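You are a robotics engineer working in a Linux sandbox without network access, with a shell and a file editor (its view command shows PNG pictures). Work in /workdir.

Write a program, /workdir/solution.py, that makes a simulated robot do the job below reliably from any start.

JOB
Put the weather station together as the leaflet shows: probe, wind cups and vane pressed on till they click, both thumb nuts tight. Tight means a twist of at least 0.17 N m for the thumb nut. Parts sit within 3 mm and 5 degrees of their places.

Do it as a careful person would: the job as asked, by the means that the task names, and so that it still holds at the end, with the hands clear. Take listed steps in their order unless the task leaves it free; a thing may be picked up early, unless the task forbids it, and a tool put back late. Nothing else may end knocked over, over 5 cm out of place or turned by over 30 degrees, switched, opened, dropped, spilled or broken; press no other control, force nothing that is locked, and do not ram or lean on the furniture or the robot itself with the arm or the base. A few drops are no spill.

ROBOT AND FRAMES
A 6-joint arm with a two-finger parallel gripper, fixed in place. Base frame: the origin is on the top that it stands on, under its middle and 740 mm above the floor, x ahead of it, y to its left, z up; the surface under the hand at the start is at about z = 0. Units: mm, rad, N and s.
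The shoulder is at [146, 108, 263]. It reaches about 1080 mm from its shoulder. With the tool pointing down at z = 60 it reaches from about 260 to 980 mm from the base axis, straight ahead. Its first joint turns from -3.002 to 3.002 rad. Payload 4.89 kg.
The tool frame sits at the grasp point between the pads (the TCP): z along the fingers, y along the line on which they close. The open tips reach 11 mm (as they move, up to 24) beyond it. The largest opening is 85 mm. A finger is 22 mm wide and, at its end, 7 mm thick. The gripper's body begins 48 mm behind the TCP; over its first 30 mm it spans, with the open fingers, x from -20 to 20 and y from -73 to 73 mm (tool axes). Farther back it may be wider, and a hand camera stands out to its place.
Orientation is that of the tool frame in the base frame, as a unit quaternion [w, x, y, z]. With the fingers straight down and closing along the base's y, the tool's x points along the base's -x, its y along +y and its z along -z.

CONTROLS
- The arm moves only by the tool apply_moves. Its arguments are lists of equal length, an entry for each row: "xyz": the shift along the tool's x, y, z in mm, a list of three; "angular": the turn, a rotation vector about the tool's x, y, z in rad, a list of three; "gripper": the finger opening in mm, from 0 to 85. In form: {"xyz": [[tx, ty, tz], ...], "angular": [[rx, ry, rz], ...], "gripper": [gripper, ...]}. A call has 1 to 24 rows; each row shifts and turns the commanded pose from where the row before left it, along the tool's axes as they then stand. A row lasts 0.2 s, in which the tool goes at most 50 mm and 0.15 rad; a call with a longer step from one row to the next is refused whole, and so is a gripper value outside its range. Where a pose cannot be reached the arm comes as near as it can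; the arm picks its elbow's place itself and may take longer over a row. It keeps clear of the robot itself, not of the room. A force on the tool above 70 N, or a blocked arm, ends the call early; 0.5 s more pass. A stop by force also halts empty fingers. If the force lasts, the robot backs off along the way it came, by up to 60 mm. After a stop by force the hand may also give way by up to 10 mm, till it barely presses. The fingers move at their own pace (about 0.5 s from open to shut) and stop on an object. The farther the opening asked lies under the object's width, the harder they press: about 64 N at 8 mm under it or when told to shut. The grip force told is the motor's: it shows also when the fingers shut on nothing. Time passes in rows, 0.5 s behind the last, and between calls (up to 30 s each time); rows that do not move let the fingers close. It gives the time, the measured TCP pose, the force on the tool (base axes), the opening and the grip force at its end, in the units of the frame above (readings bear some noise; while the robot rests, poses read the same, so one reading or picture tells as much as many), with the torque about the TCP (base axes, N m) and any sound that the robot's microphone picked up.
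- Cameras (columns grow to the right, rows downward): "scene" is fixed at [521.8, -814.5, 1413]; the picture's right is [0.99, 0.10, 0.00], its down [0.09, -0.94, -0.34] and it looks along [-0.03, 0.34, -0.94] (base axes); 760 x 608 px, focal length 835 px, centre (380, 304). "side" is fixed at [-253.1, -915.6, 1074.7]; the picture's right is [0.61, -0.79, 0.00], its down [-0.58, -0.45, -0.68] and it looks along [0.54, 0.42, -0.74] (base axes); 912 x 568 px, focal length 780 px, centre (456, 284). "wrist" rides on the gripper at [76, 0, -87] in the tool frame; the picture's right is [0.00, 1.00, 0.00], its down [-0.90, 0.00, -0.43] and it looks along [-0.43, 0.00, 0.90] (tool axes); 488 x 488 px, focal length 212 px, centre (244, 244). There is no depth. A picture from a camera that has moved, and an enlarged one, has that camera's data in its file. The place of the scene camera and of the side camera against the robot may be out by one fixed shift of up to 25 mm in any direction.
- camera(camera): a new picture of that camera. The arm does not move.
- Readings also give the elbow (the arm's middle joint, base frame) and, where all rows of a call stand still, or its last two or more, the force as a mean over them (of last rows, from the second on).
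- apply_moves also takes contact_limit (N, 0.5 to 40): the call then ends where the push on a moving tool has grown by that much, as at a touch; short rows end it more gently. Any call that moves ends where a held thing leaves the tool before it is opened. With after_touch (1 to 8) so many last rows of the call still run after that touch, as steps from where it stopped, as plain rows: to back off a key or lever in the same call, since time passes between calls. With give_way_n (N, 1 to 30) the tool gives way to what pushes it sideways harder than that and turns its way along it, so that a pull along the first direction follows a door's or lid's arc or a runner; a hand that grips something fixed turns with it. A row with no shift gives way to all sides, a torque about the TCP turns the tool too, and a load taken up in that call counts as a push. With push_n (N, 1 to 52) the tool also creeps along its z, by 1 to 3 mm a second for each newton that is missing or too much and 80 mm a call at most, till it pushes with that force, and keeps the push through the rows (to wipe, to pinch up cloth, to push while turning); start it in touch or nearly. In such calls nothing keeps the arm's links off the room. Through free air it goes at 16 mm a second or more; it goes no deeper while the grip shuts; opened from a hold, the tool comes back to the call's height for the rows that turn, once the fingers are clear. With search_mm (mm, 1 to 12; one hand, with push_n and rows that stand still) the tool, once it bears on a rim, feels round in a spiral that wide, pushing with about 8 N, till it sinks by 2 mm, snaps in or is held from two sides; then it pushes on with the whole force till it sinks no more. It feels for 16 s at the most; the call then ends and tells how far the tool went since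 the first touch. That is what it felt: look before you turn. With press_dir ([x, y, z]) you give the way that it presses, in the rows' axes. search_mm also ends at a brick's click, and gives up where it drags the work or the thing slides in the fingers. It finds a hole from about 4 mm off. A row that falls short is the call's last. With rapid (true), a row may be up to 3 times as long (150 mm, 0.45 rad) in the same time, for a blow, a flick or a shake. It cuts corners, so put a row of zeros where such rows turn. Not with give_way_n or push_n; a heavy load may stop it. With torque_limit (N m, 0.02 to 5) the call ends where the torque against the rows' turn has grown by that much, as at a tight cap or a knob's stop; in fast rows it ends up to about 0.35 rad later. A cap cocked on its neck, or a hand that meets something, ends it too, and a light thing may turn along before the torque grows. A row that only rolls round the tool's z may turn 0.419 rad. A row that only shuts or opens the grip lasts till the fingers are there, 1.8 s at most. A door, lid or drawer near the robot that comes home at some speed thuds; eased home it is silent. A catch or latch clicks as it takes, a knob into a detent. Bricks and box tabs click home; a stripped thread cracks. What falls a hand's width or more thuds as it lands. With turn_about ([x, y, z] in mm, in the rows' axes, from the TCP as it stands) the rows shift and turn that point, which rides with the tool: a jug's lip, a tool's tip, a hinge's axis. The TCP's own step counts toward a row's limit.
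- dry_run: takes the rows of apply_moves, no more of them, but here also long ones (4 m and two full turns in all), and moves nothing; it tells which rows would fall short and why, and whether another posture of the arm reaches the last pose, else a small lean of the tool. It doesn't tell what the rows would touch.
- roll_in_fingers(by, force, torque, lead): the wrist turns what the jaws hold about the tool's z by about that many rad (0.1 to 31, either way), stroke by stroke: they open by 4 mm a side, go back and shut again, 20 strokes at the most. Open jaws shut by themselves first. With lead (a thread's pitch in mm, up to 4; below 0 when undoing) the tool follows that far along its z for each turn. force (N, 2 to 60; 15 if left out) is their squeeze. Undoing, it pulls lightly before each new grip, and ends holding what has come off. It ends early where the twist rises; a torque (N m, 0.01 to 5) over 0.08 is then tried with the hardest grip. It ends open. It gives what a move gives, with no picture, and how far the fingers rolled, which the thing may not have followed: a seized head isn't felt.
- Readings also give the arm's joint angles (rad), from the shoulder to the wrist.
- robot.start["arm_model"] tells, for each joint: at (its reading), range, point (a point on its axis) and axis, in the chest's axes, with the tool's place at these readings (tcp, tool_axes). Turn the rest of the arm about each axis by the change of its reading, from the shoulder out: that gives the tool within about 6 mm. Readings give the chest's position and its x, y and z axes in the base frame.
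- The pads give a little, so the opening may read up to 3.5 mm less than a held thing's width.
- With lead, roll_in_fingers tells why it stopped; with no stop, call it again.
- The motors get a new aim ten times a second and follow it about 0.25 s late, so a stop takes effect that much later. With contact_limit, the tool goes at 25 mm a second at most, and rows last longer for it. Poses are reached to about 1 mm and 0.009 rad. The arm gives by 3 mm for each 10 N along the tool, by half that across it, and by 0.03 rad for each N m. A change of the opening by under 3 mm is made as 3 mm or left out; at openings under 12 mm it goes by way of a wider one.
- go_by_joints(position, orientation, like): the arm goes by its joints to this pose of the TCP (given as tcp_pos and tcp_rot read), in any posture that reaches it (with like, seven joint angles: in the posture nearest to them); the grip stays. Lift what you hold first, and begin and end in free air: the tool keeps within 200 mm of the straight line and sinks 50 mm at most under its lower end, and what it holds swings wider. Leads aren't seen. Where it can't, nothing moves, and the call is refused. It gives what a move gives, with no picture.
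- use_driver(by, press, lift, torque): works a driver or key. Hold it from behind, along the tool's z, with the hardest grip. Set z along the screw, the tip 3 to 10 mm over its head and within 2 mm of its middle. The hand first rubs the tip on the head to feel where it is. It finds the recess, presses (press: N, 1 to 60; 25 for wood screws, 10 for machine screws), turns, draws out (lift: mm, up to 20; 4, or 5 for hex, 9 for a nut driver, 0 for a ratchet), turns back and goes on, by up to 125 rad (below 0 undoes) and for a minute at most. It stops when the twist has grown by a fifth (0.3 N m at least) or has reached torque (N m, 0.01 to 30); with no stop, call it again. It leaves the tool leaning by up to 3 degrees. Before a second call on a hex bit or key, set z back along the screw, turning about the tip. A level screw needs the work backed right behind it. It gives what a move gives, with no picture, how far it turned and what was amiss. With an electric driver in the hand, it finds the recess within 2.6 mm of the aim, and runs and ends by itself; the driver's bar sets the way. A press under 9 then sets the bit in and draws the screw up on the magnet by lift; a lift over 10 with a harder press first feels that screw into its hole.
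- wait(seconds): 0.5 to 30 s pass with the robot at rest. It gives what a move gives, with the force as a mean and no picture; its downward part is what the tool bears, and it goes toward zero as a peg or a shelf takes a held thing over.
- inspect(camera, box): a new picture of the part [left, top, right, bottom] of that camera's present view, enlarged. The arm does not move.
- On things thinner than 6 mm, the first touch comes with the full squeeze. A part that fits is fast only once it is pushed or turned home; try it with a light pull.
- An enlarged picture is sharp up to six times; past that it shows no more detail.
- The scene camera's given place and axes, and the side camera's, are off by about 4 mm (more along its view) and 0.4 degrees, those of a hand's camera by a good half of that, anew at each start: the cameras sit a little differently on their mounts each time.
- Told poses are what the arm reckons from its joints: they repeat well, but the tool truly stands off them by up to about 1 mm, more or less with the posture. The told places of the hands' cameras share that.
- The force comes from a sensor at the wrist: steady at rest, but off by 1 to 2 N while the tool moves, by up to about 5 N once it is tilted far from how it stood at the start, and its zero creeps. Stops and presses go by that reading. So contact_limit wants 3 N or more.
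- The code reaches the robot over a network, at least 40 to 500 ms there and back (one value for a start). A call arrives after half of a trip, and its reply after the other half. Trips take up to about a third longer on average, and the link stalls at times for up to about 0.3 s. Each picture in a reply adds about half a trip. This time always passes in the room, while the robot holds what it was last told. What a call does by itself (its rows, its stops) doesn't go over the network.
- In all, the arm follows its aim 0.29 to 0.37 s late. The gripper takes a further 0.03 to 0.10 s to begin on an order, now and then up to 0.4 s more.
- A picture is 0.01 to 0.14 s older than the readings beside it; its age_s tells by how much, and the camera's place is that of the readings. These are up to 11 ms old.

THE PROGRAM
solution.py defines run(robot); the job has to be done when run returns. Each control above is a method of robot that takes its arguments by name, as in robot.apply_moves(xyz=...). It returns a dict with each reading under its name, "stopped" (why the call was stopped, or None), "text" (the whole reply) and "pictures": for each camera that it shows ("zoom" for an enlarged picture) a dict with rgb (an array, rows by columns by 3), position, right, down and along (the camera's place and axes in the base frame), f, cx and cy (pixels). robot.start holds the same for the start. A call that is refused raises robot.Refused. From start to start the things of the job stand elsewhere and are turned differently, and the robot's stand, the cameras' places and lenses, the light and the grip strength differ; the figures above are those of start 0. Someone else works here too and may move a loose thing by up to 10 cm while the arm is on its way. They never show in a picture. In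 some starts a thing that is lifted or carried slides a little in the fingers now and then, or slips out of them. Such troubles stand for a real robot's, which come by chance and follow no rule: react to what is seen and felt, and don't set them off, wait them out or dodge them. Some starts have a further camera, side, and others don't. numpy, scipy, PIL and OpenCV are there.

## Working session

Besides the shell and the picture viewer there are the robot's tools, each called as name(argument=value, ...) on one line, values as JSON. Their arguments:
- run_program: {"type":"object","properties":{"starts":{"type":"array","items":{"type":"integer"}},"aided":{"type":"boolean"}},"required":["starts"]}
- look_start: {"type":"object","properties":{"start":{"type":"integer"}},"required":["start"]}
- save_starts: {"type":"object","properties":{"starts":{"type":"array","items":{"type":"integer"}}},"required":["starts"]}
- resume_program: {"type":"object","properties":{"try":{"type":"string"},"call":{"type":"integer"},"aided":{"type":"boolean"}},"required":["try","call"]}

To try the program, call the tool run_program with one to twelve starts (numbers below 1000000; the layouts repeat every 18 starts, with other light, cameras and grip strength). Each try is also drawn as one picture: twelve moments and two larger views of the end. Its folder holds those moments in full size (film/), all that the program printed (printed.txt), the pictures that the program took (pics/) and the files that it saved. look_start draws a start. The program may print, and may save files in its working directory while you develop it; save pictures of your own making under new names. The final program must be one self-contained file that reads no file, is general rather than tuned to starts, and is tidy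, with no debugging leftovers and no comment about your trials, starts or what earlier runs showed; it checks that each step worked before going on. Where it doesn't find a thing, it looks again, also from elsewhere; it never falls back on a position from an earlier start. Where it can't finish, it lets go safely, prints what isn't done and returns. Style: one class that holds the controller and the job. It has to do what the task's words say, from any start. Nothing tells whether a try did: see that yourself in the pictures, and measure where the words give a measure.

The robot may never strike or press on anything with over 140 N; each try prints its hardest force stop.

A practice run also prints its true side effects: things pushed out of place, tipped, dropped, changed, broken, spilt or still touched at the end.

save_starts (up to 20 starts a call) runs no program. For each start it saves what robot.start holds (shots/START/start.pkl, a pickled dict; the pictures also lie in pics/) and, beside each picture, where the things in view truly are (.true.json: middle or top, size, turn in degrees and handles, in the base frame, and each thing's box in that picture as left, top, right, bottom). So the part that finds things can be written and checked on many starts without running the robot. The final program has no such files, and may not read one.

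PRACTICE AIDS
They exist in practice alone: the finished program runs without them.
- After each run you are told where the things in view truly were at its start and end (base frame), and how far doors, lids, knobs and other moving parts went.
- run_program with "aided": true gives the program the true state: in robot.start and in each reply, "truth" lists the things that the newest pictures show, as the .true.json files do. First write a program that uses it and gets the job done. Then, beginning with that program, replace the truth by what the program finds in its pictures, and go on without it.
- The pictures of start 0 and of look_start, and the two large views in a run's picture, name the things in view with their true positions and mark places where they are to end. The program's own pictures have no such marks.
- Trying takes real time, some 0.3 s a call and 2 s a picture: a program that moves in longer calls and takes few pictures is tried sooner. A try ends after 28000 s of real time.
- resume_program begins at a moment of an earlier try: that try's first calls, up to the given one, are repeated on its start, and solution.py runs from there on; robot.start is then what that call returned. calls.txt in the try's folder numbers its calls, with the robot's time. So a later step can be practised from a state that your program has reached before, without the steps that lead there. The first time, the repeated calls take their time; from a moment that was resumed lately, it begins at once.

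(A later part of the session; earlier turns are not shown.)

View /workdir/dev/view/a.png

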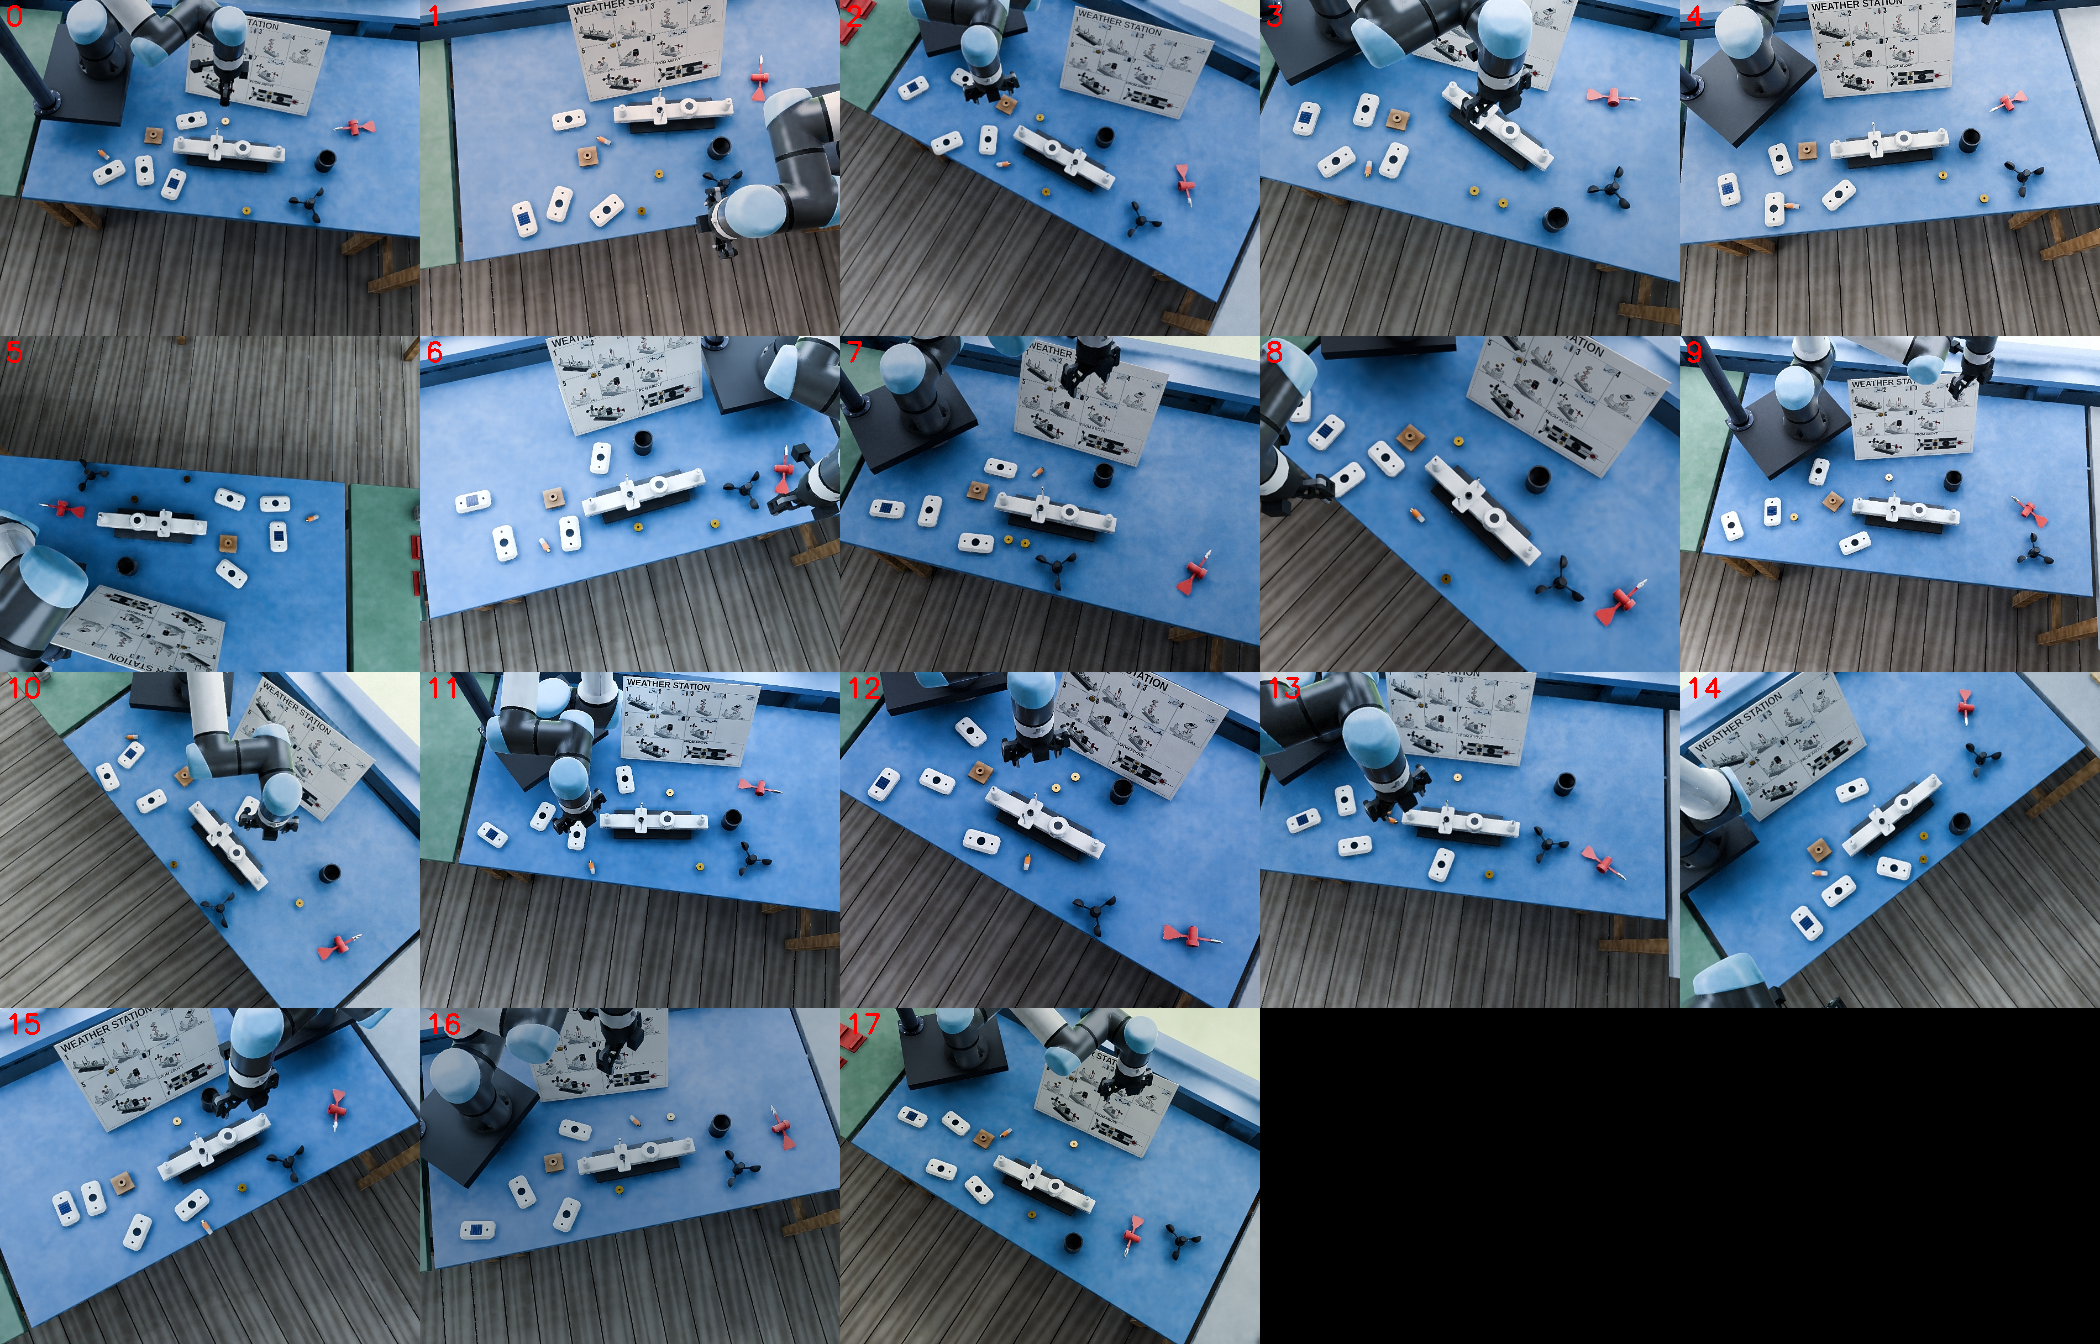

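```bash
cd /workdir && python3 - <<'E'
import cv2,numpy as np,glob,os
ims=[]
for t in range(45):
    f=glob.glob(f'/workdir/shots/{t}/pics/*side.png')
    if not f: continue
    im=cv2.resize(cv2.imread(f[0]),(600,374)); cv2.putText(im,str(t),(5,25),0,.9,(0,0,255),2); ims.append(im)
ims=ims[:9]
cv2.imwrite('/workdir/dev/view/a.png',np.vstack([np.hstack(ims[i:i+3]) for i in range(0,9,3)]))
E
sed -n 119,135p runs/047_start163/log.txt | cut -c1-200; cat dev/src/40_detect.py
```

```text
  fit60 among 0.07 [0. 0. 0.] [] 
  among 0.11 lean 180.0
  fit62 among 0.07 [0. 0. 0.] [] 
  among 0.08 lean 180.0
>survey #185
  #193 t426.5 apply_moves {} z[510.1, -716.8, 125.3] F[0.7, 1.3, 7.2] T[-0.14, 0.27, -0.02] w84.8 stop=stopped in row 10: the force on the tool passed its limit at 70 N (the readings are from after th
!find RuntimeError('stopped in row 10: the force on the tool passed its limit at 70 N (the readings are from after the stop); the commanded pose is now the measured one') tcp [ 510. -717.  125.] F [0.
>recover louver plate 2 #193
  fit63 measure 0.68 [ 0.5  -0.28 -0.  ] [-0.    -0.     0.002] 
>find plate #198
  #202 t450.2 apply_moves {} z[517.5, -735.0, 125.7] F[-1.6, -2.3, 6.5] T[-0.12, 0.25, 0.02] w85.5 stop=stopped in row 9: the force on the tool passed its limit at 82 N (the readings are from after th
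!find RuntimeError('stopped in row 9: the force on the tool passed its limit at 82 N (the readings are from after the stop); the commanded pose is now the measured one') tcp [ 518. -735.  126.] F [-1.
>recover louver plate 2 #202
  fit64 measure 0.66 [ 0.47 -0.26 -0.  ] [-0.  0.  0.] 
>find plate #207
  fit66 among 0.00 [0. 0. 0.] [] 
  among 0.09 lean 180.0


# ---------------------------------------------------------------- finding things by colour and outline

def blank_out(view, spheres, solids):
    """Marks the pixels that these balls and solids cover as showing nothing of use."""
    for ball, pixel in zip(spheres, project(view, spheres[:, :3])):
        depth = (ball[:3] - view.frame[:3, 3]) @ view.frame[:3, 2]
        if depth > ball[3]:
            cv2.circle(view.shown, tuple(pixel.astype(int)), int(ball[3] * view.f / depth), 0, -1)
    for body in solids:
        if carry(inverse(view.frame), corners(body))[:, 2].min() > 30:
            cv2.fillConvexPoly(view.shown, cv2.convexHull(project(view, corners(body)).astype(np.int32)), 0)


def colour_maps(view):
    """Which pixels have each of the parts' colours, judged against the blue table round them."""
    image = cv2.GaussianBlur(view.rgb.astype(np.float32), (0, 0), .6) + 6
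    red, green, blue = cv2.split(image)
    warmth, hue = (red - blue) / (red + blue), (green - blue) / np.maximum(red - blue, 1)
    bare = (warmth < -.16) & (blue > green) & (view.shown > 0)
    if bare.mean() < .01:
        bare = warmth <= np.percentile(warmth, 5)
    bare &= blue > .6 * np.percentile(blue[bare], 60)
    usual = np.median(image[bare], 0)
    for _ in range(3):
        weight = bare.astype(np.float32)
        table = ((cv2.blur(image * weight[..., None], (81, 81)) + .02 * usual)
                 / (cv2.blur(weight, (81, 81))[..., None] + .02))
        redder, greener, light = cv2.split(image / table)
        tint = np.log(redder / light)
        bare = (tint < .14) & (warmth < -.08) & (light > .65) & (view.shown > 0)
    grey = (warmth > -.22) & (warmth < .07) & (tint > .17)
    white = grey & (greener > 1.15)
    black = (light < .52) & (warmth < .1) & (red < .42 * table[..., 2])
    maps = {"shown": view.shown > 0, "table": (tint < .2) & (warmth < -.08) & ~black, "black": black, "white": white,
            "collar": white, "dark": ~white & (light < .9), "bore": ~white & (light < .7),
            "paper": grey & (red > .42 * table[..., 2]),
            "steel": (warmth < .1) & (tint > .15), "cell": ~white & (warmth < -.08),
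            "red": (warmth > .12) & (hue < .17), "orange": (warmth > .06) & (hue > .17) & (hue < .62),
            "brass": (warmth > .045) & (hue > .55) & (hue < 1.6)}
    return {name: mask * view.shown for name, mask in maps.items()}


def overhead(view, maps, centre, radius, pixel):
    """The colour maps as a camera at the same place would see them looking straight down."""
    eye = view.frame[:3, 3]
    size = int(2 * radius / pixel)
    top = SimpleNamespace(frame=pose(eye, X * PI), f=eye[2] / pixel, pixel=pixel,
                          centre=size / 2 + (eye[:2] - centre[:2]) * (1, -1) / pixel)
    ground = back_project(top, np.stack(np.meshgrid(np.arange(size), np.arange(size)), -1), 0)
    source = project(view, ground).astype(np.float32)
    blur = max(.3, .4 * pixel * view.f / norm(eye - centre))
    top.maps = {name: cv2.remap(cv2.GaussianBlur(mask, (0, 0), blur), source, None, cv2.INTER_LINEAR)
                for name, mask in maps.items()}
    return top


def template(top, kind, frame):
    """The regions of each colour that a part covers, and the table round it; with their upper left pixel."""
    shape = PARTS[kind].shape
    hulls = carry(frame, PARTS[kind].hulls)
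    outlines = project(top, hulls)
    ring = int(np.clip(PARTS[kind].radius / 7, 7, 30) / top.pixel)
    low = np.floor(outlines.min((0, 1))).astype(int) - ring - 2
    high = np.ceil(outlines.max((0, 1))).astype(int) + ring + 3
    names = sorted({body.colour for body in shape if body.colour})
    canvas = np.zeros(np.minimum(high - low, 400)[::-1], np.uint8)
    for k in np.argsort(hulls[..., 2].max(1).round(1), kind="stable"):
        label = 2 + names.index(shape[k].colour) if shape[k].colour else 1
        cv2.fillConvexPoly(canvas, cv2.convexHull(((outlines[k] - low) * 16).astype(np.int32)), label, shift=4)
    away = cv2.distanceTransform((canvas == 0).astype(np.uint8), cv2.DIST_L2, 3)
    regions = {name: canvas == 2 + k for k, name in enumerate(names)}
    regions["table"] = (away > 0) & (away <= ring)
    return {name: mask.astype(np.float32) for name, mask in regions.items() if mask.any()}, low


def slide_template(top, kind, frame, reach):
    """The best score of a part shifted by up to `reach` mm on the table, and its pose there."""
    regions, low = template(top, kind, frame)
    colour, span = PARTS[kind].colour, int(reach / top.pixel) + 1
    if colour not in regions or "table" not in regions:
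        return 0., frame
    size = tuple(int(n) + 2 * span for n in regions["table"].shape[::-1])

    def share(name, region):
        window = cv2.warpAffine(top.maps[name], np.c_[np.eye(2), span - low], size)
        return np.clip(cv2.matchTemplate(window, region, cv2.TM_CCORR) / region.sum(), 0, 1)

    ring = regions.pop("table")
    shown = np.maximum(share("shown", ring), .5)
    score = np.minimum(share("table", ring) / shown / .6, 1) * np.maximum(1 - share(colour, ring) / shown, 0) ** 1.5
    for name, region in regions.items():
        shown = share("shown", region)
        agrees = share(name, region) / np.maximum(shown, .6)
        score = score * (agrees * (.85 + .15 * shown) if name == colour else .3 + .7 * agrees)
    row, column = np.unravel_index(score.argmax(), score.shape)
    shift = np.array([column - span, span - row, 0]) * top.pixel
    return score[row, column], pose(shift * (1 - carry(frame, PARTS[kind].middle)[2] / top.frame[2, 3])) @ frame


def seeds(top, kind, count):
    """Places where the part's colour is dense and there is table round it."""
    model = PARTS[kind]
    size = int(model.radius / top.pixel) | 1
    lure = cv2.GaussianBlur(top.maps[model.colour], (0, 0), size / 2.5)
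    lure *= cv2.blur(top.maps["table"], (3 * size, 3 * size)) ** (1 if kind == "leaflet" else 3)
    for _ in range(count):
        _, best, _, spot = cv2.minMaxLoc(lure)
        if best < .012:
            return
        yield back_project(top, spot, carry(model.rests[0], model.middle)[2])
        cv2.circle(lure, spot, size, 0, -1)


def best_pose(top, kind, rests, spot, suits):
    """The score and pose of the best way in which a part can lie near this spot."""
    model = PARTS[kind]

    def turned(frame, angle):
        pivot = pose(carry(frame, model.middle))
        return pivot @ spin(Z, angle) @ inverse(pivot) @ frame

    def best_of(frames, reach):
        return max((slide_template(top, kind, frame, reach) for frame in frames if suits(frame)),
                   key=lambda result: result[0], default=(0, None))

    frames = []
    for rest in rests:
        start = pose(spot * (1, 1, 0)) @ centred(model, rest)
        period = model.period if abs(rest[2, 2]) > .99 else 2 * PI
        frames += [turned(start, angle) for angle in np.arange(0, max(period, .1), PI / 12)]
    score, frame = best_of(frames, .6 * model.radius)
    for step in (.09, .03):
        if score > .2 and len(frames) > 1:
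            score, frame = best_of([turned(frame, k * step) for k in range(-2, 3)], 2 * step * model.radius)
    return score, frame


def outline(view, thing):
    """The pixels that a thing covers in a view."""
    mask = np.zeros(view.shown.shape, np.uint8)
    for body, points in zip(PARTS[thing.kind].shape, project(view, carry(thing.frame, PARTS[thing.kind].hulls))):
        if body.colour:
            cv2.fillConvexPoly(mask, cv2.convexHull(points.round().astype(np.int32)), 1)
    return mask > 0


def detect(view, kinds, centre, radius, suits=lambda frame: True, fallen=None, floor=0):
    """The things of these kinds that a view shows within `radius` of a point, best first.

    They stand at the height `floor`; above the table, any other colour counts as their ground.
    """
    maps, tops, found, kept = colour_maps(view), {}, [], []
    view = altered(view, frame=raised(view.frame, -floor))
    if floor > ALOFT:
        maps["table"] = maps["shown"] - maps[PARTS[fallen].colour]
    for kind in kinds:
        pixel = {"leaflet": 8, "station": 4}.get(kind, 2.5 if PARTS[kind].radius > 40 else 1.5)
        if pixel not in tops:
            tops[pixel] = overhead(view, maps, centre, radius + 50 * pixel, pixel)
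        rests = PARTS[kind].rests + PARTS[kind].falls * (kind == fallen)
        for spot in seeds(tops[pixel], kind, 14 if kind == "probe" else 9):
            if norm((spot - centre)[:2]) < radius + PARTS[kind].radius:
                score, frame = best_pose(tops[pixel], kind, rests, spot, suits)
                if score > .38:
                    found.append(thing_at(kind, frame, score))
    claimed = np.zeros(view.shown.shape, bool)
    for thing in sorted(found, key=lambda thing: -thing.score):
        mask = outline(view, thing)
        if (mask & claimed).sum() < .15 * mask.sum():
            claimed |= mask
            kept.append(thing)
    return [altered(thing, frame=raised(thing.frame, floor)) for thing in kept if norm((middle_of(thing) - centre)[:2]) < radius]
```

View /workdir/dev/view/a.png

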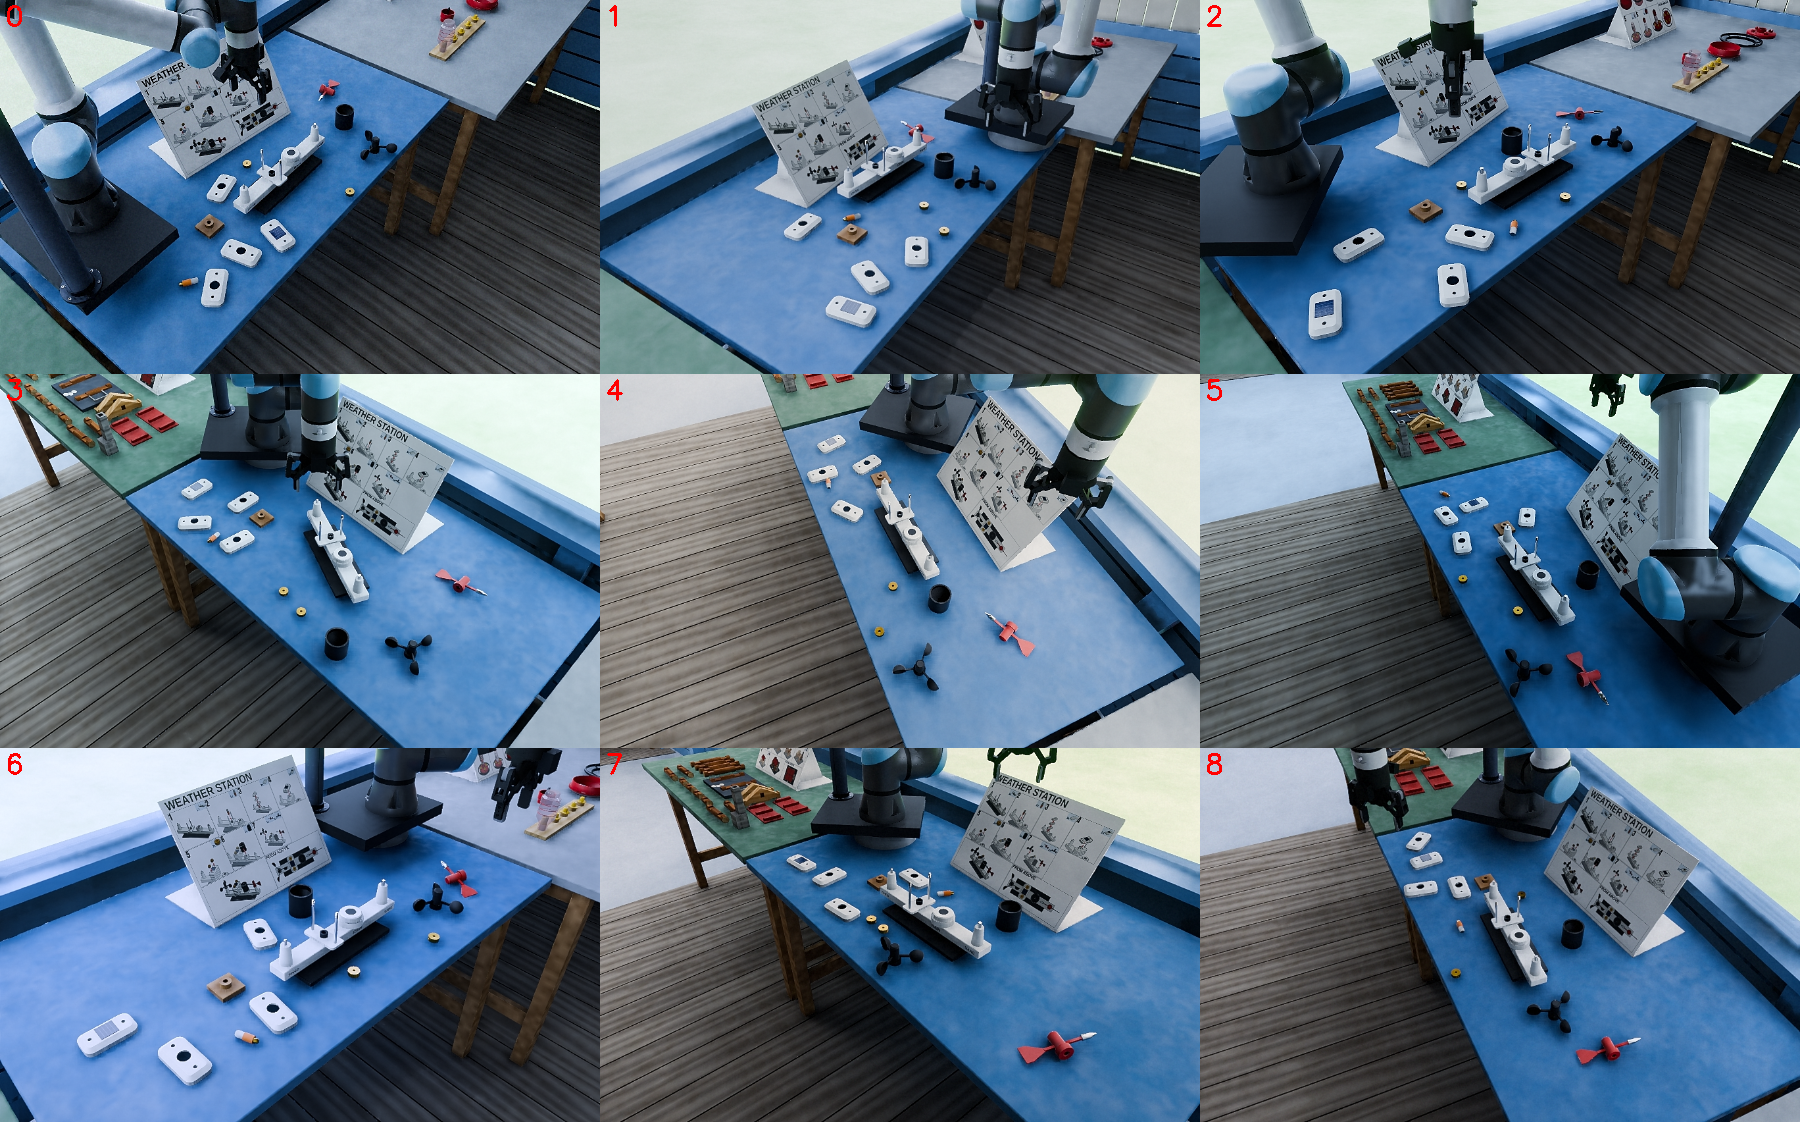

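```bash
cd /workdir && cat dev/load.py; cat dev/src/20_parts.py; python3 - <<'E'
import json
print(json.load(open('/workdir/shots/1/pics/000_scene.true.json')))
E
```

```text
import sys,pickle,json,glob,time,os
os.environ['OPENBLAS_NUM_THREADS']='1'
for _f in sorted(glob.glob('/workdir/dev/src/*.py')): exec(compile(open(_f).read(),_f,'exec'))
sys.path.insert(0,'/workdir/dev'); from mont import mont
NAMES={'base':'station'}
def truth(s):
    T={}
    for k in range(s%18,54,18):
      for f in glob.glob(f'/workdir/shots/{k}/pics/*.true.json'):
        for t in json.load(open(f))['things']:
            n=t['name'].split()[-1]; t['kind']=NAMES.get(n,n)
            if not any(o['kind']==t['kind'] and norm(np.array(o['centre'])-t['centre'])<5 for o in T.values()): T[(n,tuple(t['centre']))]=t
    return list(T.values())
def start(s): return pickle.load(open(f'/workdir/shots/{s}/start.pkl','rb'))
def draw(view,things):
    im=view.rgb.copy()
    for t in things:
        for b in PARTS[t.kind].shape:
            cv2.polylines(im,[cv2.convexHull((project(view,carry(t.frame,corners(b)))*8).astype(np.int32))],True,(255,255,0),1,cv2.LINE_AA,3)
        cv2.putText(im,f"{t.kind[:3]}{getattr(t,'score',0)*100:.0f}",tuple((project(view,middle_of(t))+(8,-8)).astype(int)),0,.45,(255,0,255),1)
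    return im
def overlay(view,solids,frame,reach=.5):
    im=view.rgb.copy(); s=visible_edges(view,solids,frame); m=match_edges(view,solids,frame,reach)
    for p,q,w,sc in zip(s.pixels,m.pixels,m.weight,m.scale):
        ok=w>.1 and norm(p-q)/sc<max(.3,1/sc)
        cv2.circle(im,tuple((p*8).astype(int)),10,(0,255,0) if ok else (255,0,255),-1,cv2.LINE_AA,3)
    return im

def pic_of(run,k):
    """the program's picture behind overlay k"""
    d=f'/workdir/runs/{run}'; o=cv2.resize(cv2.imread(f'{d}/fit{k:03d}.jpg'),(48,48),interpolation=cv2.INTER_AREA).astype(float)
    if d not in _TH: _TH[d]={f:cv2.resize(cv2.imread(f),(48,48),interpolation=cv2.INTER_AREA) for f in glob.glob(d+'/pics/*.png')}
    f=min(_TH[d],key=lambda f:np.median(np.abs(_TH[d][f]-o))+.1*np.abs(_TH[d][f]-o).mean())
    p=json.load(open(f[:-4]+'.json')); p['rgb']=cv2.imread(f)[...,::-1].copy(); return p
_TH={}
def state(run,k): return SimpleNamespace(**pickle.load(open(f'/workdir/runs/{run}/state_s{k}.pkl','rb')))

LOOSE=[k for k in PARTS if k not in('station','leaflet')]


# ---------------------------------------------------------------- the parts
# Each has its origin in the middle of its underside and z upward as it is fitted.
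# The station's origin lies on the table under the probe's socket, with x toward the vane's post.

ROD_Y, ROD_TOP, DECK, PLATE_HEIGHT, POST_TOP, PIN_TOP = 32, 131.5, 56, 16, 95, 107
SPEED_X, RAIN_X, VANE_X, BEAM_WIDTH, BEAM_TOP, ALOFT = -110, 85, 195, 43.8, 50, 40


def station_shape():
    shape = [solid((0, 10), 2, "dark", (127, 48), (42.5, 0, 0)),
             solid((29, 50), 3, "white", (174.4, 18.9), (42.5, 0, 0), low=0, top=1),
             solid((50, DECK), 6.4, "white", (12.65, 35.6), top=1),
             solid((DECK, 66), 8.9, "dark", low=-1, top=-1, side=-1),
             solid((50, 63.9), 29.1, "white", at=X * RAIN_X, top=0),
             solid((63.9, 74), 24.5, "white", at=X * RAIN_X),
             solid((74, 76), (24.5, 22.5), "white", at=X * RAIN_X),
             solid(76, 11.9, "dark", at=X * RAIN_X, top=-1)]
    for y in (-ROD_Y, ROD_Y):
        shape += [solid((DECK, ROD_TOP - 1), 2.95, at=Y * y, side=0),
                  solid((ROD_TOP - 1, ROD_TOP), (2.95, 2), at=Y * y, top=0)]
    for x, radius in ((SPEED_X, 3), (VANE_X, 4.5)):
        shape += [solid((50, POST_TOP), (14, 10.05), "white", at=X * x, top=0, side=0),
                  solid((POST_TOP, PIN_TOP - 1), radius, at=X * x, side=0),
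                  solid((PIN_TOP - 1, PIN_TOP), (radius, radius - 1.05), at=X * x, top=0)]
    return shape


def plate_shape(*middle):
    return [solid((0, 9), 14.8, "white", (12.25, 35.25), low=1, top=1),
            solid((9, PLATE_HEIGHT), (14.8, 6.8), "white", (12.25, 35.25)), *middle,
            *(solid(PLATE_HEIGHT, 3.6, at=Y * y, top=-1) for y in (-ROD_Y, ROD_Y))]


def hub_shape(colour):
    return [solid((0, 12.4), 14.95, colour, low=0, top=0, side=0), solid((12.4, 47), 11, colour, side=0),
            solid((47, 50), (11, 8), colour, top=0, side=0)]


def wheel_shape():
    steps = np.radians([0, 22.5, 45, 67.5, 89])
    arm = [solid(16.9 * np.sin(pair), 16.9 * np.cos(pair), "black", at=(50, 2, 19), turn=X * PI / 2,
                 low=0 if pair[0] == 0 else None, side=0) for pair in zip(steps, steps[1:])]
    arm.append(solid((16, 22), 0, "black", (12, 2), X * 22))
    return hub_shape("black") + [body for k in range(3) for body in placed(spin(Z, k * 2 * PI / 3), arm)]


def vane_shape():
    boom = [solid((-44, 32), 0, "red", (3, 3)), solid((-60, -44), 5.45, top=0, side=0), solid((-74.5, -60), (.3, 5.45), side=0)]
    fin = [solid((-1, 1), 0, "red", (4.3, (high - low) / 2), (x, 0, (high + low) / 2), X * PI / 2)
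           for x, low, high in ((35, 17.4, 27.6), (43.5, 13.8, 33), (52, 10.2, 38.4), (60.5, 7, 43), (69, 6.6, 43.4))]
    rim_line = [(x, 0, z) for x, z in ((32, 19.2), (60.2, 7), (72.9, 7), (72.9, 43), (60.3, 43), (32, 25.1))]
    fin += [bar(start, end, 1, colour="red", side=0) for start, end in zip(rim_line, rim_line[1:])]
    return hub_shape("red") + placed(pose(Z * 22, Y * PI / 2), boom) + fin


def part(shape, colour, rests, period, falls=(), **grip):
    """`rests` are the poses in which it lies on the table, `falls` further ones in which it may land.

    It looks the same after a turn by `period`.
    The fingers take it where it is `width` thick, at the height `pinch`, with their tips `bite` beyond.
    """
    hulls = np.array([corners(body) for body in shape])
    points = np.vstack([carry(body.frame, rim(body, end, 18)[0]) for body in shape for end in (0, 1)])
    points = points[np.unique((points / 5).round(), axis=0, return_index=True)[1]]
    middle = (hulls.min((0, 1)) + hulls.max((0, 1))) / 2 * (1 if period == 2 * PI else Z)
    return SimpleNamespace(shape=shape, colour=colour, rests=rests, falls=list(falls), period=period, hulls=hulls,
                           points=points, middle=middle, radius=norm(hulls - middle).max(), top=hulls[..., 2].max(), **grip)


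def centred(model, rest):
    """The pose `rest`, shifted so that the part's middle lies over the origin."""
    return pose(-carry(rest, model.middle) * (1, 1, 0)) @ rest


def grounded(model, frame, floor):
    """The pose raised or lowered so that the part's lowest point is at this height."""
    return raised(frame, floor - lowest(model, frame))


def lowest(model, frame):
    return carry(frame, model.hulls)[..., 2].min()


def on_side(radius):
    return pose(Z * radius, X * PI / 2)


def overturned(height):
    return pose(Z * height, X * PI)


UPRIGHT = [np.eye(4)]
BOARD = pose((0, -20, 132), X * 1.05)
PARTS = {
    "station": part(station_shape(), "white", UPRIGHT, 2 * PI),
    "leaflet": part(placed(BOARD, [solid((-3, 0), 0, "paper", (211, 152), top=0)]) + [solid((0, 2), 0, None, (208, 92))],
                    "paper", UPRIGHT, 2 * PI),
    "holder": part([solid((0, 9), 2, "orange", (26.5, 26.5)), solid((9, 23), 12, "orange", top=0, side=0),
                    solid(23, 5.25, top=-1)], "orange", UPRIGHT, PI / 2),
    "probe": part([solid((0, 1.4), (3.1, 4.3), low=0, side=0), solid((1.4, 9), 4.3, side=0),
                   solid((9, 29), 7.5, "orange", low=0, top=0, side=0), solid((29, 43), 7, "steel", side=0),
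                   solid((43, 46), (7, 5), "steel", top=0, side=0)],
                  "orange", [on_side(7.5)], 0, width=15, pinch=23, bite=11),
    "plate": part(plate_shape(solid(PLATE_HEIGHT, 0, "collar", (16, 17)), solid(PLATE_HEIGHT, 12.1, "bore", top=-1)),
                  "white", UPRIGHT, PI, [overturned(16)], width=54, pinch=7, bite=5.5),
    "lid": part(plate_shape(solid((PLATE_HEIGHT, 17.1), 0, "cell", (15.95, 16.95), top=-1)), "white", UPRIGHT, PI,
                [overturned(17.1)], width=54, pinch=7, bite=5.5),
    "nut": part([solid(0, 4.3, low=0), solid((0, 4), 7, "brass", low=0),
                 solid((4, 14), 12.3, "brass", low=0, top=0, side=0), solid(14, 3.3, top=0)],
                "brass", UPRIGHT, 0, [on_side(12.3), overturned(14)], width=24.6, pinch=9, bite=5.5),
    "funnel": part([solid((0, 60), 28.95, "black", low=0, top=0, side=0), solid(60, 24.9, "black", top=0)],
                   "black", UPRIGHT, 0, [on_side(29)], width=58, pinch=46, bite=14),
    "wheel": part(wheel_shape(), "black", UPRIGHT, 2 * PI / 3, width=22, pinch=40, bite=11),
    "vane": part(vane_shape(), "red", [pose(Z * 16.8, X * 1.698) @ spin(Z, turn) for turn in (-.145, PI + .145)],
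                 2 * PI, UPRIGHT, width=22, pinch=43, bite=10),
}


def step(name, kind, at, entry, rest=0., fastening=None):
    """A part's seat on the station. It first meets the station at the height `entry`, and when merely
    set on it rests `rest` above its seat, to be fastened there by a "click" or a "thread"."""
    return SimpleNamespace(name=name, kind=kind, seat=pose(at), rise=entry - at[2], rest=rest, fastening=fastening)


STEPS = [step("probe", "probe", (0, 0, 57), 66, 6, "click"),
         *(step(f"louver plate {k + 1}", "plate", (0, 0, DECK + k * PLATE_HEIGHT), ROD_TOP) for k in range(3)),
         step("solar lid", "lid", (0, 0, DECK + 3 * PLATE_HEIGHT), ROD_TOP),
         *(step(f"thumb nut {k + 1}", "nut", (0, y, DECK + 4 * PLATE_HEIGHT), ROD_TOP, 5.7, "thread")
           for k, y in enumerate((-ROD_Y, ROD_Y))),
         step("rain funnel", "funnel", (RAIN_X, 0, 64), 76),
         step("wind cups", "wheel", (SPEED_X, 0, POST_TOP), PIN_TOP, 1.6, "click"),
         step("wind vane", "vane", (VANE_X, 0, POST_TOP), PIN_TOP, 1.6, "click")]


def thing_at(kind, frame, score=1.):
    return SimpleNamespace(kind=kind, frame=frame, score=score)


def middle_of(thing):
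    return carry(thing.frame, PARTS[thing.kind].middle)


def foot_of(thing):
    """The point under a thing's middle that is level with its lowest."""
    return np.append(middle_of(thing)[:2], lowest(PARTS[thing.kind], thing.frame))


def dots(thing):
    """Points all over a thing, as balls of no size."""
    points = carry(thing.frame, PARTS[thing.kind].points)
    return np.c_[points, np.zeros(len(points))]


def shape_of(*things):
    return [body for thing in things for body in placed(thing.frame, PARTS[thing.kind].shape)]
{'time_s': 0.0, 'things': [{'name': 'weather station base', 'centre': [476.0, -229.0, 66.0], 'size': [355.0, 100.0, 131.0], 'yaw': 175.0, 'tilt': 0, 'foot_top_z': [0.0, 131.0], 'box': [351, 161, 568, 242]}, {'name': 'louver plate', 'centre': [792.0, -264.0, 8.0], 'size': [54.0, 100.0, 16.0], 'yaw': -87.0, 'tilt': 0, 'foot_top_z': [0.0, 16.0], 'box': [239, 198, 300, 238]}, {'name': 'louver plate', 'centre': [717.0, 28.0, 8.0], 'size': [54.0, 100.0, 16.0], 'yaw': 122.0, 'tilt': 0, 'foot_top_z': [0.0, 16.0], 'box': [307, 351, 369, 410]}, {'name': 'louver plate', 'centre': [851.0, -12.0, 8.0], 'size': [54.0, 100.0, 16.0], 'yaw': -25.0, 'tilt': 0, 'foot_top_z': [0.0, 16.0], 'box': [229, 337, 277, 402]}, {'name': 'solar lid', 'centre': [955.0, 16.0, 9.0], 'size': [54.0, 100.0, 18.0], 'yaw': 11.0, 'tilt': 0, 'foot_top_z': [0.0, 18.0], 'box': [166, 364, 214, 430]}, {'name': 'rain funnel', 'centre': [363.0, -97.0, 30.0], 'size': [60.0, 60.0, 60.0], 'yaw': -173.0, 'tilt': 0, 'foot_top_z': [0.0, 60.0], 'box': [520, 246, 564, 291]}, {'name': 'temperature probe', 'centre': [696.0, -183.0, 8.0], 'size': [15.0, 15.0, 46.0], 'yaw': 147.0, 'tilt': 90, 'foot_top_z': [0.0, 15.0], 'box': [319, 247, 346, 263]}, {'name': 'thumb nut', 'centre': [618.0, 47.0, 7.0], 'size':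 [25.0, 25.0, 14.0], 'yaw': 18.0, 'tilt': 0, 'foot_top_z': [0.0, 14.0], 'box': [393, 374, 409, 390]}, {'name': 'thumb nut', 'centre': [549.0, -53.0, 7.0], 'size': [25.0, 25.0, 14.0], 'yaw': -97.0, 'tilt': 0, 'foot_top_z': [0.0, 14.0], 'box': [425, 307, 440, 323]}, {'name': 'wind cup wheel', 'centre': [368.0, 21.0, 25.0], 'size': [107.0, 119.0, 50.0], 'yaw': 87.0, 'tilt': 0, 'foot_top_z': [0.0, 50.0], 'box': [511, 307, 584, 361]}, {'name': 'wind vane', 'centre': [184.0, -307.0, 14.0], 'size': [148.0, 31.0, 50.0], 'yaw': 77.0, 'tilt': 97, 'foot_top_z': [-15.0, 42.0], 'box': [598, 99, 631, 183]}]}
```

```bash
cd /workdir && cat dev/src/10_geom.py; cat dev/t_plan.py
```

```text
"""Assembles the weather station: probe, louver plates, lid, thumb nuts, funnel, cups and vane.

Parts are found by colour and outline, measured by fitting their edges in enlarged pictures of
the hand camera, measured again in the fingers, and set in place by touch.
Lengths are in mm, angles in rad, forces in N; poses are 4 x 4 matrices.
"""
from contextlib import suppress
from functools import lru_cache
from itertools import islice, product
from types import SimpleNamespace

import cv2
import numpy as np
from scipy.spatial.distance import cdist
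from scipy.spatial.transform import Rotation

PI = np.pi
X, Y, Z = np.eye(3)
COMPASS = np.array([(np.cos(angle), np.sin(angle), 0) for angle in (np.arange(16) + .5) * PI / 8])


def altered(record, **changes):
    return SimpleNamespace(**{**vars(record), **changes})


# ---------------------------------------------------------------- poses

def pose(at=(0, 0, 0), turn=(0, 0, 0)):
    """The pose with this place and this rotation vector."""
    out = np.eye(4)
    out[:3, :3] = cv2.Rodrigues(np.array(turn, float))[0]
    out[:3, 3] = at
    return out


def spin(axis, angle):
    return pose(turn=axis * angle)


def inverse(frame):
    out = np.eye(4)
    out[:3, :3] = frame[:3, :3].T
    out[:3, 3] = -frame[:3, :3].T @ frame[:3, 3]
    return out


def carry(frame, points):
    return np.asarray(points, float) @ frame[:3, :3].T + frame[:3, 3]


def turn_of(frame):
    return Rotation.from_matrix(frame[:3, :3]).as_rotvec()


def yaw_of(frame):
    return np.arctan2(frame[1, 0], frame[0, 0])


def lean_of(frame):
    """The angle between a frame's z and the vertical."""
    return np.arccos(np.clip(frame[2, 2], -1, 1))


def askew(frame):
    """Whether a frame is tipped somewhat, from upright or from upside down."""
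    return .5 < abs(frame[2, 2]) < .9999


def wrap(angle, period=2 * PI):
    return (angle + period / 2) % period - period / 2


def norm(vector):
    return np.linalg.norm(vector, axis=-1)


def unit(vector):
    return vector / np.maximum(norm(vector), 1e-9)[..., None]


def apart(a, b):
    return norm(a[:3, 3] - b[:3, 3])


def raised(frame, height):
    return pose(Z * height) @ frame


def backed(tool, distance):
    return tool @ pose(Z * -distance)


def nudged(frame, pivot, values):
    """The frame shifted by values[:3] and turned by values[3:], along and about the axes of `pivot`."""
    return pivot @ pose(values[:3], values[3:6]) @ inverse(pivot) @ frame


def by_pose(function):
    """Wraps a function of a pose so that it is worked out only once for each pose."""
    known = {}

    def lookup(frame):
        key = (frame.round(2) + 0.).tobytes()
        if key not in known:
            known[key] = function(frame)
        return known[key]

    return lookup


def between(a, b, share):
    out = a @ pose(turn=share * turn_of(inverse(a) @ b))
    out[:3, 3] = a[:3, 3] + share * (b[:3, 3] - a[:3, 3])
    return out


# ---------------------------------------------------------------- shapes

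def solid(z, r, colour=None, half=(0, 0), at=(0, 0, 0), turn=(0, 0, 0), low=None, top=None, side=None):
    """A cone, cylinder or rounded box: the rectangle `half`, widened by r, between the heights z.

    low, top and side mark its lower rim, upper rim and flanks as edges to be looked for:
    -1 darker inside than outside, 1 lighter inside, 0 any change of colour.
    """
    z, r, frame = np.broadcast_to(z, 2).astype(float), np.broadcast_to(r, 2).astype(float), pose(at, turn)
    return SimpleNamespace(z=z, r=r, colour=colour, half=np.array(half, float), frame=frame, low=low, top=top, side=side,
                           middle=carry(frame, Z * z.mean()), size=np.hypot(norm(half) + r.max(), np.ptp(z) / 2))


def bar(start, end, r, **looks):
    """A solid that runs from one point to another."""
    way = np.subtract(end, start, dtype=float)
    turn = unit(np.cross(Z, way)) * np.arccos(way[2] / norm(way))
    return solid((0, norm(way)), r, at=start, turn=turn, **looks)


def rim(body, end, count=48):
    """Points, tangents and outward directions round one end of a solid, in the solid's frame."""
    angle = (np.arange(count) + .5) * 2 * PI / count
    out = np.c_[np.cos(angle), np.sin(angle), 0 * angle]
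    corner = np.r_[body.half, 0]
    points = np.sign(out) * corner + body.r[end] * out
    if body.half.any():
        share = np.linspace(-.95, .95, count // 3)[:, None]
        points, out = [points[1::3]], [out[1::3]]
        for way, along in ((X, Y), (-X, Y), (Y, X), (-Y, X)):
            points.append(way * (corner + body.r[end]) + share * along * corner)
            out.append(way + 0 * share)
        points, out = np.vstack(points), np.vstack(out)
    return points + Z * body.z[end], np.cross(Z, out), out


def flanks(body, eye):
    """Points, tangents and outward directions on the two outlines of a cone seen from the eye."""
    slope = (body.r[1] - body.r[0]) / (body.z[1] - body.z[0])
    radius = body.r[0] + slope * (eye[2] - body.z[0])
    spread = np.arccos(np.clip(radius / max(norm(eye[:2]), 1e-6), -1, 1))
    share = np.tile(np.linspace(.08, .92, 10), 2)[:, None]
    angle = np.arctan2(eye[1], eye[0]) + np.repeat([spread, -spread], 10)
    out = np.c_[np.cos(angle), np.sin(angle), 0 * angle]
    points = out * (body.r[0] + share * np.ptp(body.z) * slope) + Z * (body.z[0] + share * np.ptp(body.z))
    return points, unit(Z + slope * out), out


def corners(body):
    """Points whose convex hull is the solid."""
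    ends = [np.sign(COMPASS) * np.append(body.half, 0) + r * COMPASS + Z * z for z, r in zip(body.z, body.r)]
    return carry(body.frame, np.vstack(ends))


def depth_in(body, points):
    """Roughly how far points lie inside a solid; below zero they are outside."""
    local = carry(inverse(body.frame), points)
    over = np.abs(local[..., :2]) - body.half
    across = norm(np.maximum(over, 0)) + np.minimum(over.max(-1), 0) - np.interp(local[..., 2], body.z, body.r)
    along = np.maximum(body.z[0] - local[..., 2], local[..., 2] - body.z[1])
    return -np.hypot(np.maximum(across, 0), np.maximum(along, 0)) - np.minimum(np.maximum(across, along), 0)


def placed(frame, solids):
    return [altered(body, frame=frame @ body.frame, middle=carry(frame, body.middle)) for body in solids]


def grown(solids, margin):
    return [altered(body, z=body.z + (-margin, margin), r=body.r + margin, size=body.size + 2 * margin) for body in solids]


def edges_of(solids, eye):
    """The marked edges as rows of point, tangent, outward direction and tone."""
    rows = []
    for body in solids:
        found = [(rim(body, end), tone) for end, tone in enumerate((body.low, body.top)) if tone is not None]
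        if body.side is not None:
            found.append((flanks(body, carry(inverse(body.frame), eye)), body.side))
        turn = body.frame[:3, :3].T
        rows += [np.c_[carry(body.frame, p), t @ turn, o @ turn, np.full(len(p), tone)] for (p, t, o), tone in found]
    return np.vstack(rows)


def in_sight(points, eye, solids, margin=0.):
    """Which points no solid hides from the eye."""
    steps = np.r_[.6, 1.2, 2, 3, np.arange(4.5, 40, 2), np.arange(40, 130, 4)]
    toward = unit(eye - points)
    rays = points[:, None] + toward[:, None] * steps[:, None]
    seen = np.ones(len(points), bool)
    for body in solids:
        if np.ptp(body.z) > 0:
            near = seen & (norm(np.cross(body.middle - points, toward)) < body.size + margin)
            if near.any():
                seen[near] = depth_in(body, rays[near]).max(1) < .05 - margin
    return seen
exec(open('/workdir/dev/load.py').read())
SC=pickle.load(open('/workdir/dev/scenes.pkl','rb'))
class Fake:
    Refused=KeyError
    def __init__(s,L): s.start=start(L)
class Dry(Assembler):
    def send(self,*poses,**o):
        self.tool=poses[-1]
        if o.get('contact_limit')==3: self.tool=raised(self.tool,10)
        j=joints_for(self.tool)
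        if j is None: print('   unreachable',self.tool[:3,3].round())
        else: self.joints=j
        self.width=self.opening
        return o.get('contact_limit')==3
    def measure(self,*a,**k): return True
    def look_closely(self,t): pass
    def calibrate(self): pass
    def check_leaflet(self): self.leaflet_measured=True; return True
def setup(L):
    A=Dry(Fake(L)); th=[thing_at(t.kind,t.frame.copy()) for t in SC[L]]
    A.station=[t for t in th if t.kind=='station'][0]; A.leaflet=([t for t in th if t.kind=='leaflet']+[None])[0]; A.things=[t for t in th if t.kind in LOOSE]
    if L==9: A.leaflet.frame=pose((337,330,0),Z*np.radians(58))
    if L==4: A.leaflet.frame=pose((20,20,0))@A.leaflet.frame
    if L==9: A.things.append(thing_at('probe',pose((391,-43,7.5),Z*np.radians(32))@spin(X,PI/2)@pose(Z*-23)))
    A.home=A.station.frame[:3,3]; A.overview=make_view(A.robot.start['pictures']['scene']); A.overview.bare=colour_maps(A.overview)['table']>0; A.send(raised(A.tool,100))
    return A
if __name__=='__main__':
  for L in eval(sys.argv[1]):
    A=setup(L); out=[]; t0=time.time()
    for st in STEPS:
        c=[t for t in A.things if t.kind==st.kind]
        if not c: out.append(f'{st.kind}:absent'); continue
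        t=min(c,key=lambda t:remoteness(middle_of(t)))
        for k in range(4):
            if not A.look_down_at(np.append(middle_of(t)[:2],8),270,[A.station]): out.append(f'{st.kind}:NOLOOK')
            if lean_of(A.tool)<2.5: out.append(f'{st.kind}:oblique')
            p=A.plan(t,A.seats(st),st.rise)
            if p: break
            if A.plan(t,A.parking(t.kind),0): out.append(f'{st.kind}:PARK'); break
            m=middle_of(t)
            try: ((A.make_way(st,t) and not out.append('WAY')) or A.drag(t) or A.uncover(t) or out.append('UNCOVER')); out.append(f'{st.kind}:DRAG{(middle_of(t)-m)[:2].round()}lean{np.degrees(PI-lean_of(A.tool)):.0f}')
            except RuntimeError as e: out.append(f'{st.kind}:STUCK {e}'); break
        if p:
            A.opening=A.width=p.opening
            if not A.travel(backed(t.frame@p.grasp,APPROACH)): out.append(f'{st.kind}:NOWAY')
            a,b=np.degrees(PI-lean_of(t.frame@p.grasp)),np.degrees(PI-lean_of(p.target@p.grasp))
            if a>7 or b>7: out.append(f'{st.kind}:{a:.0f}/{b:.0f}'+('' if st.kind not in('probe','vane') else '^' if (p.target@p.grasp)[2,0]>0 else 'v'))
        A.things=[o for o in A.things if o is not t]
        if p:
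            A.held=thing_at(t.kind,inverse(p.grasp)); A.opening=A.width=PARTS[t.kind].width
            if not A.travel(A.holding_at(raised(p.target,st.rise+15))): out.append(f'{st.kind}:NOCARRY')
            A.held=None
        A.fitted.append(thing_at(st.kind,st.seat))
    print(L,f'{time.time()-t0:.0f}s',' '.join(out),flush=True)
```

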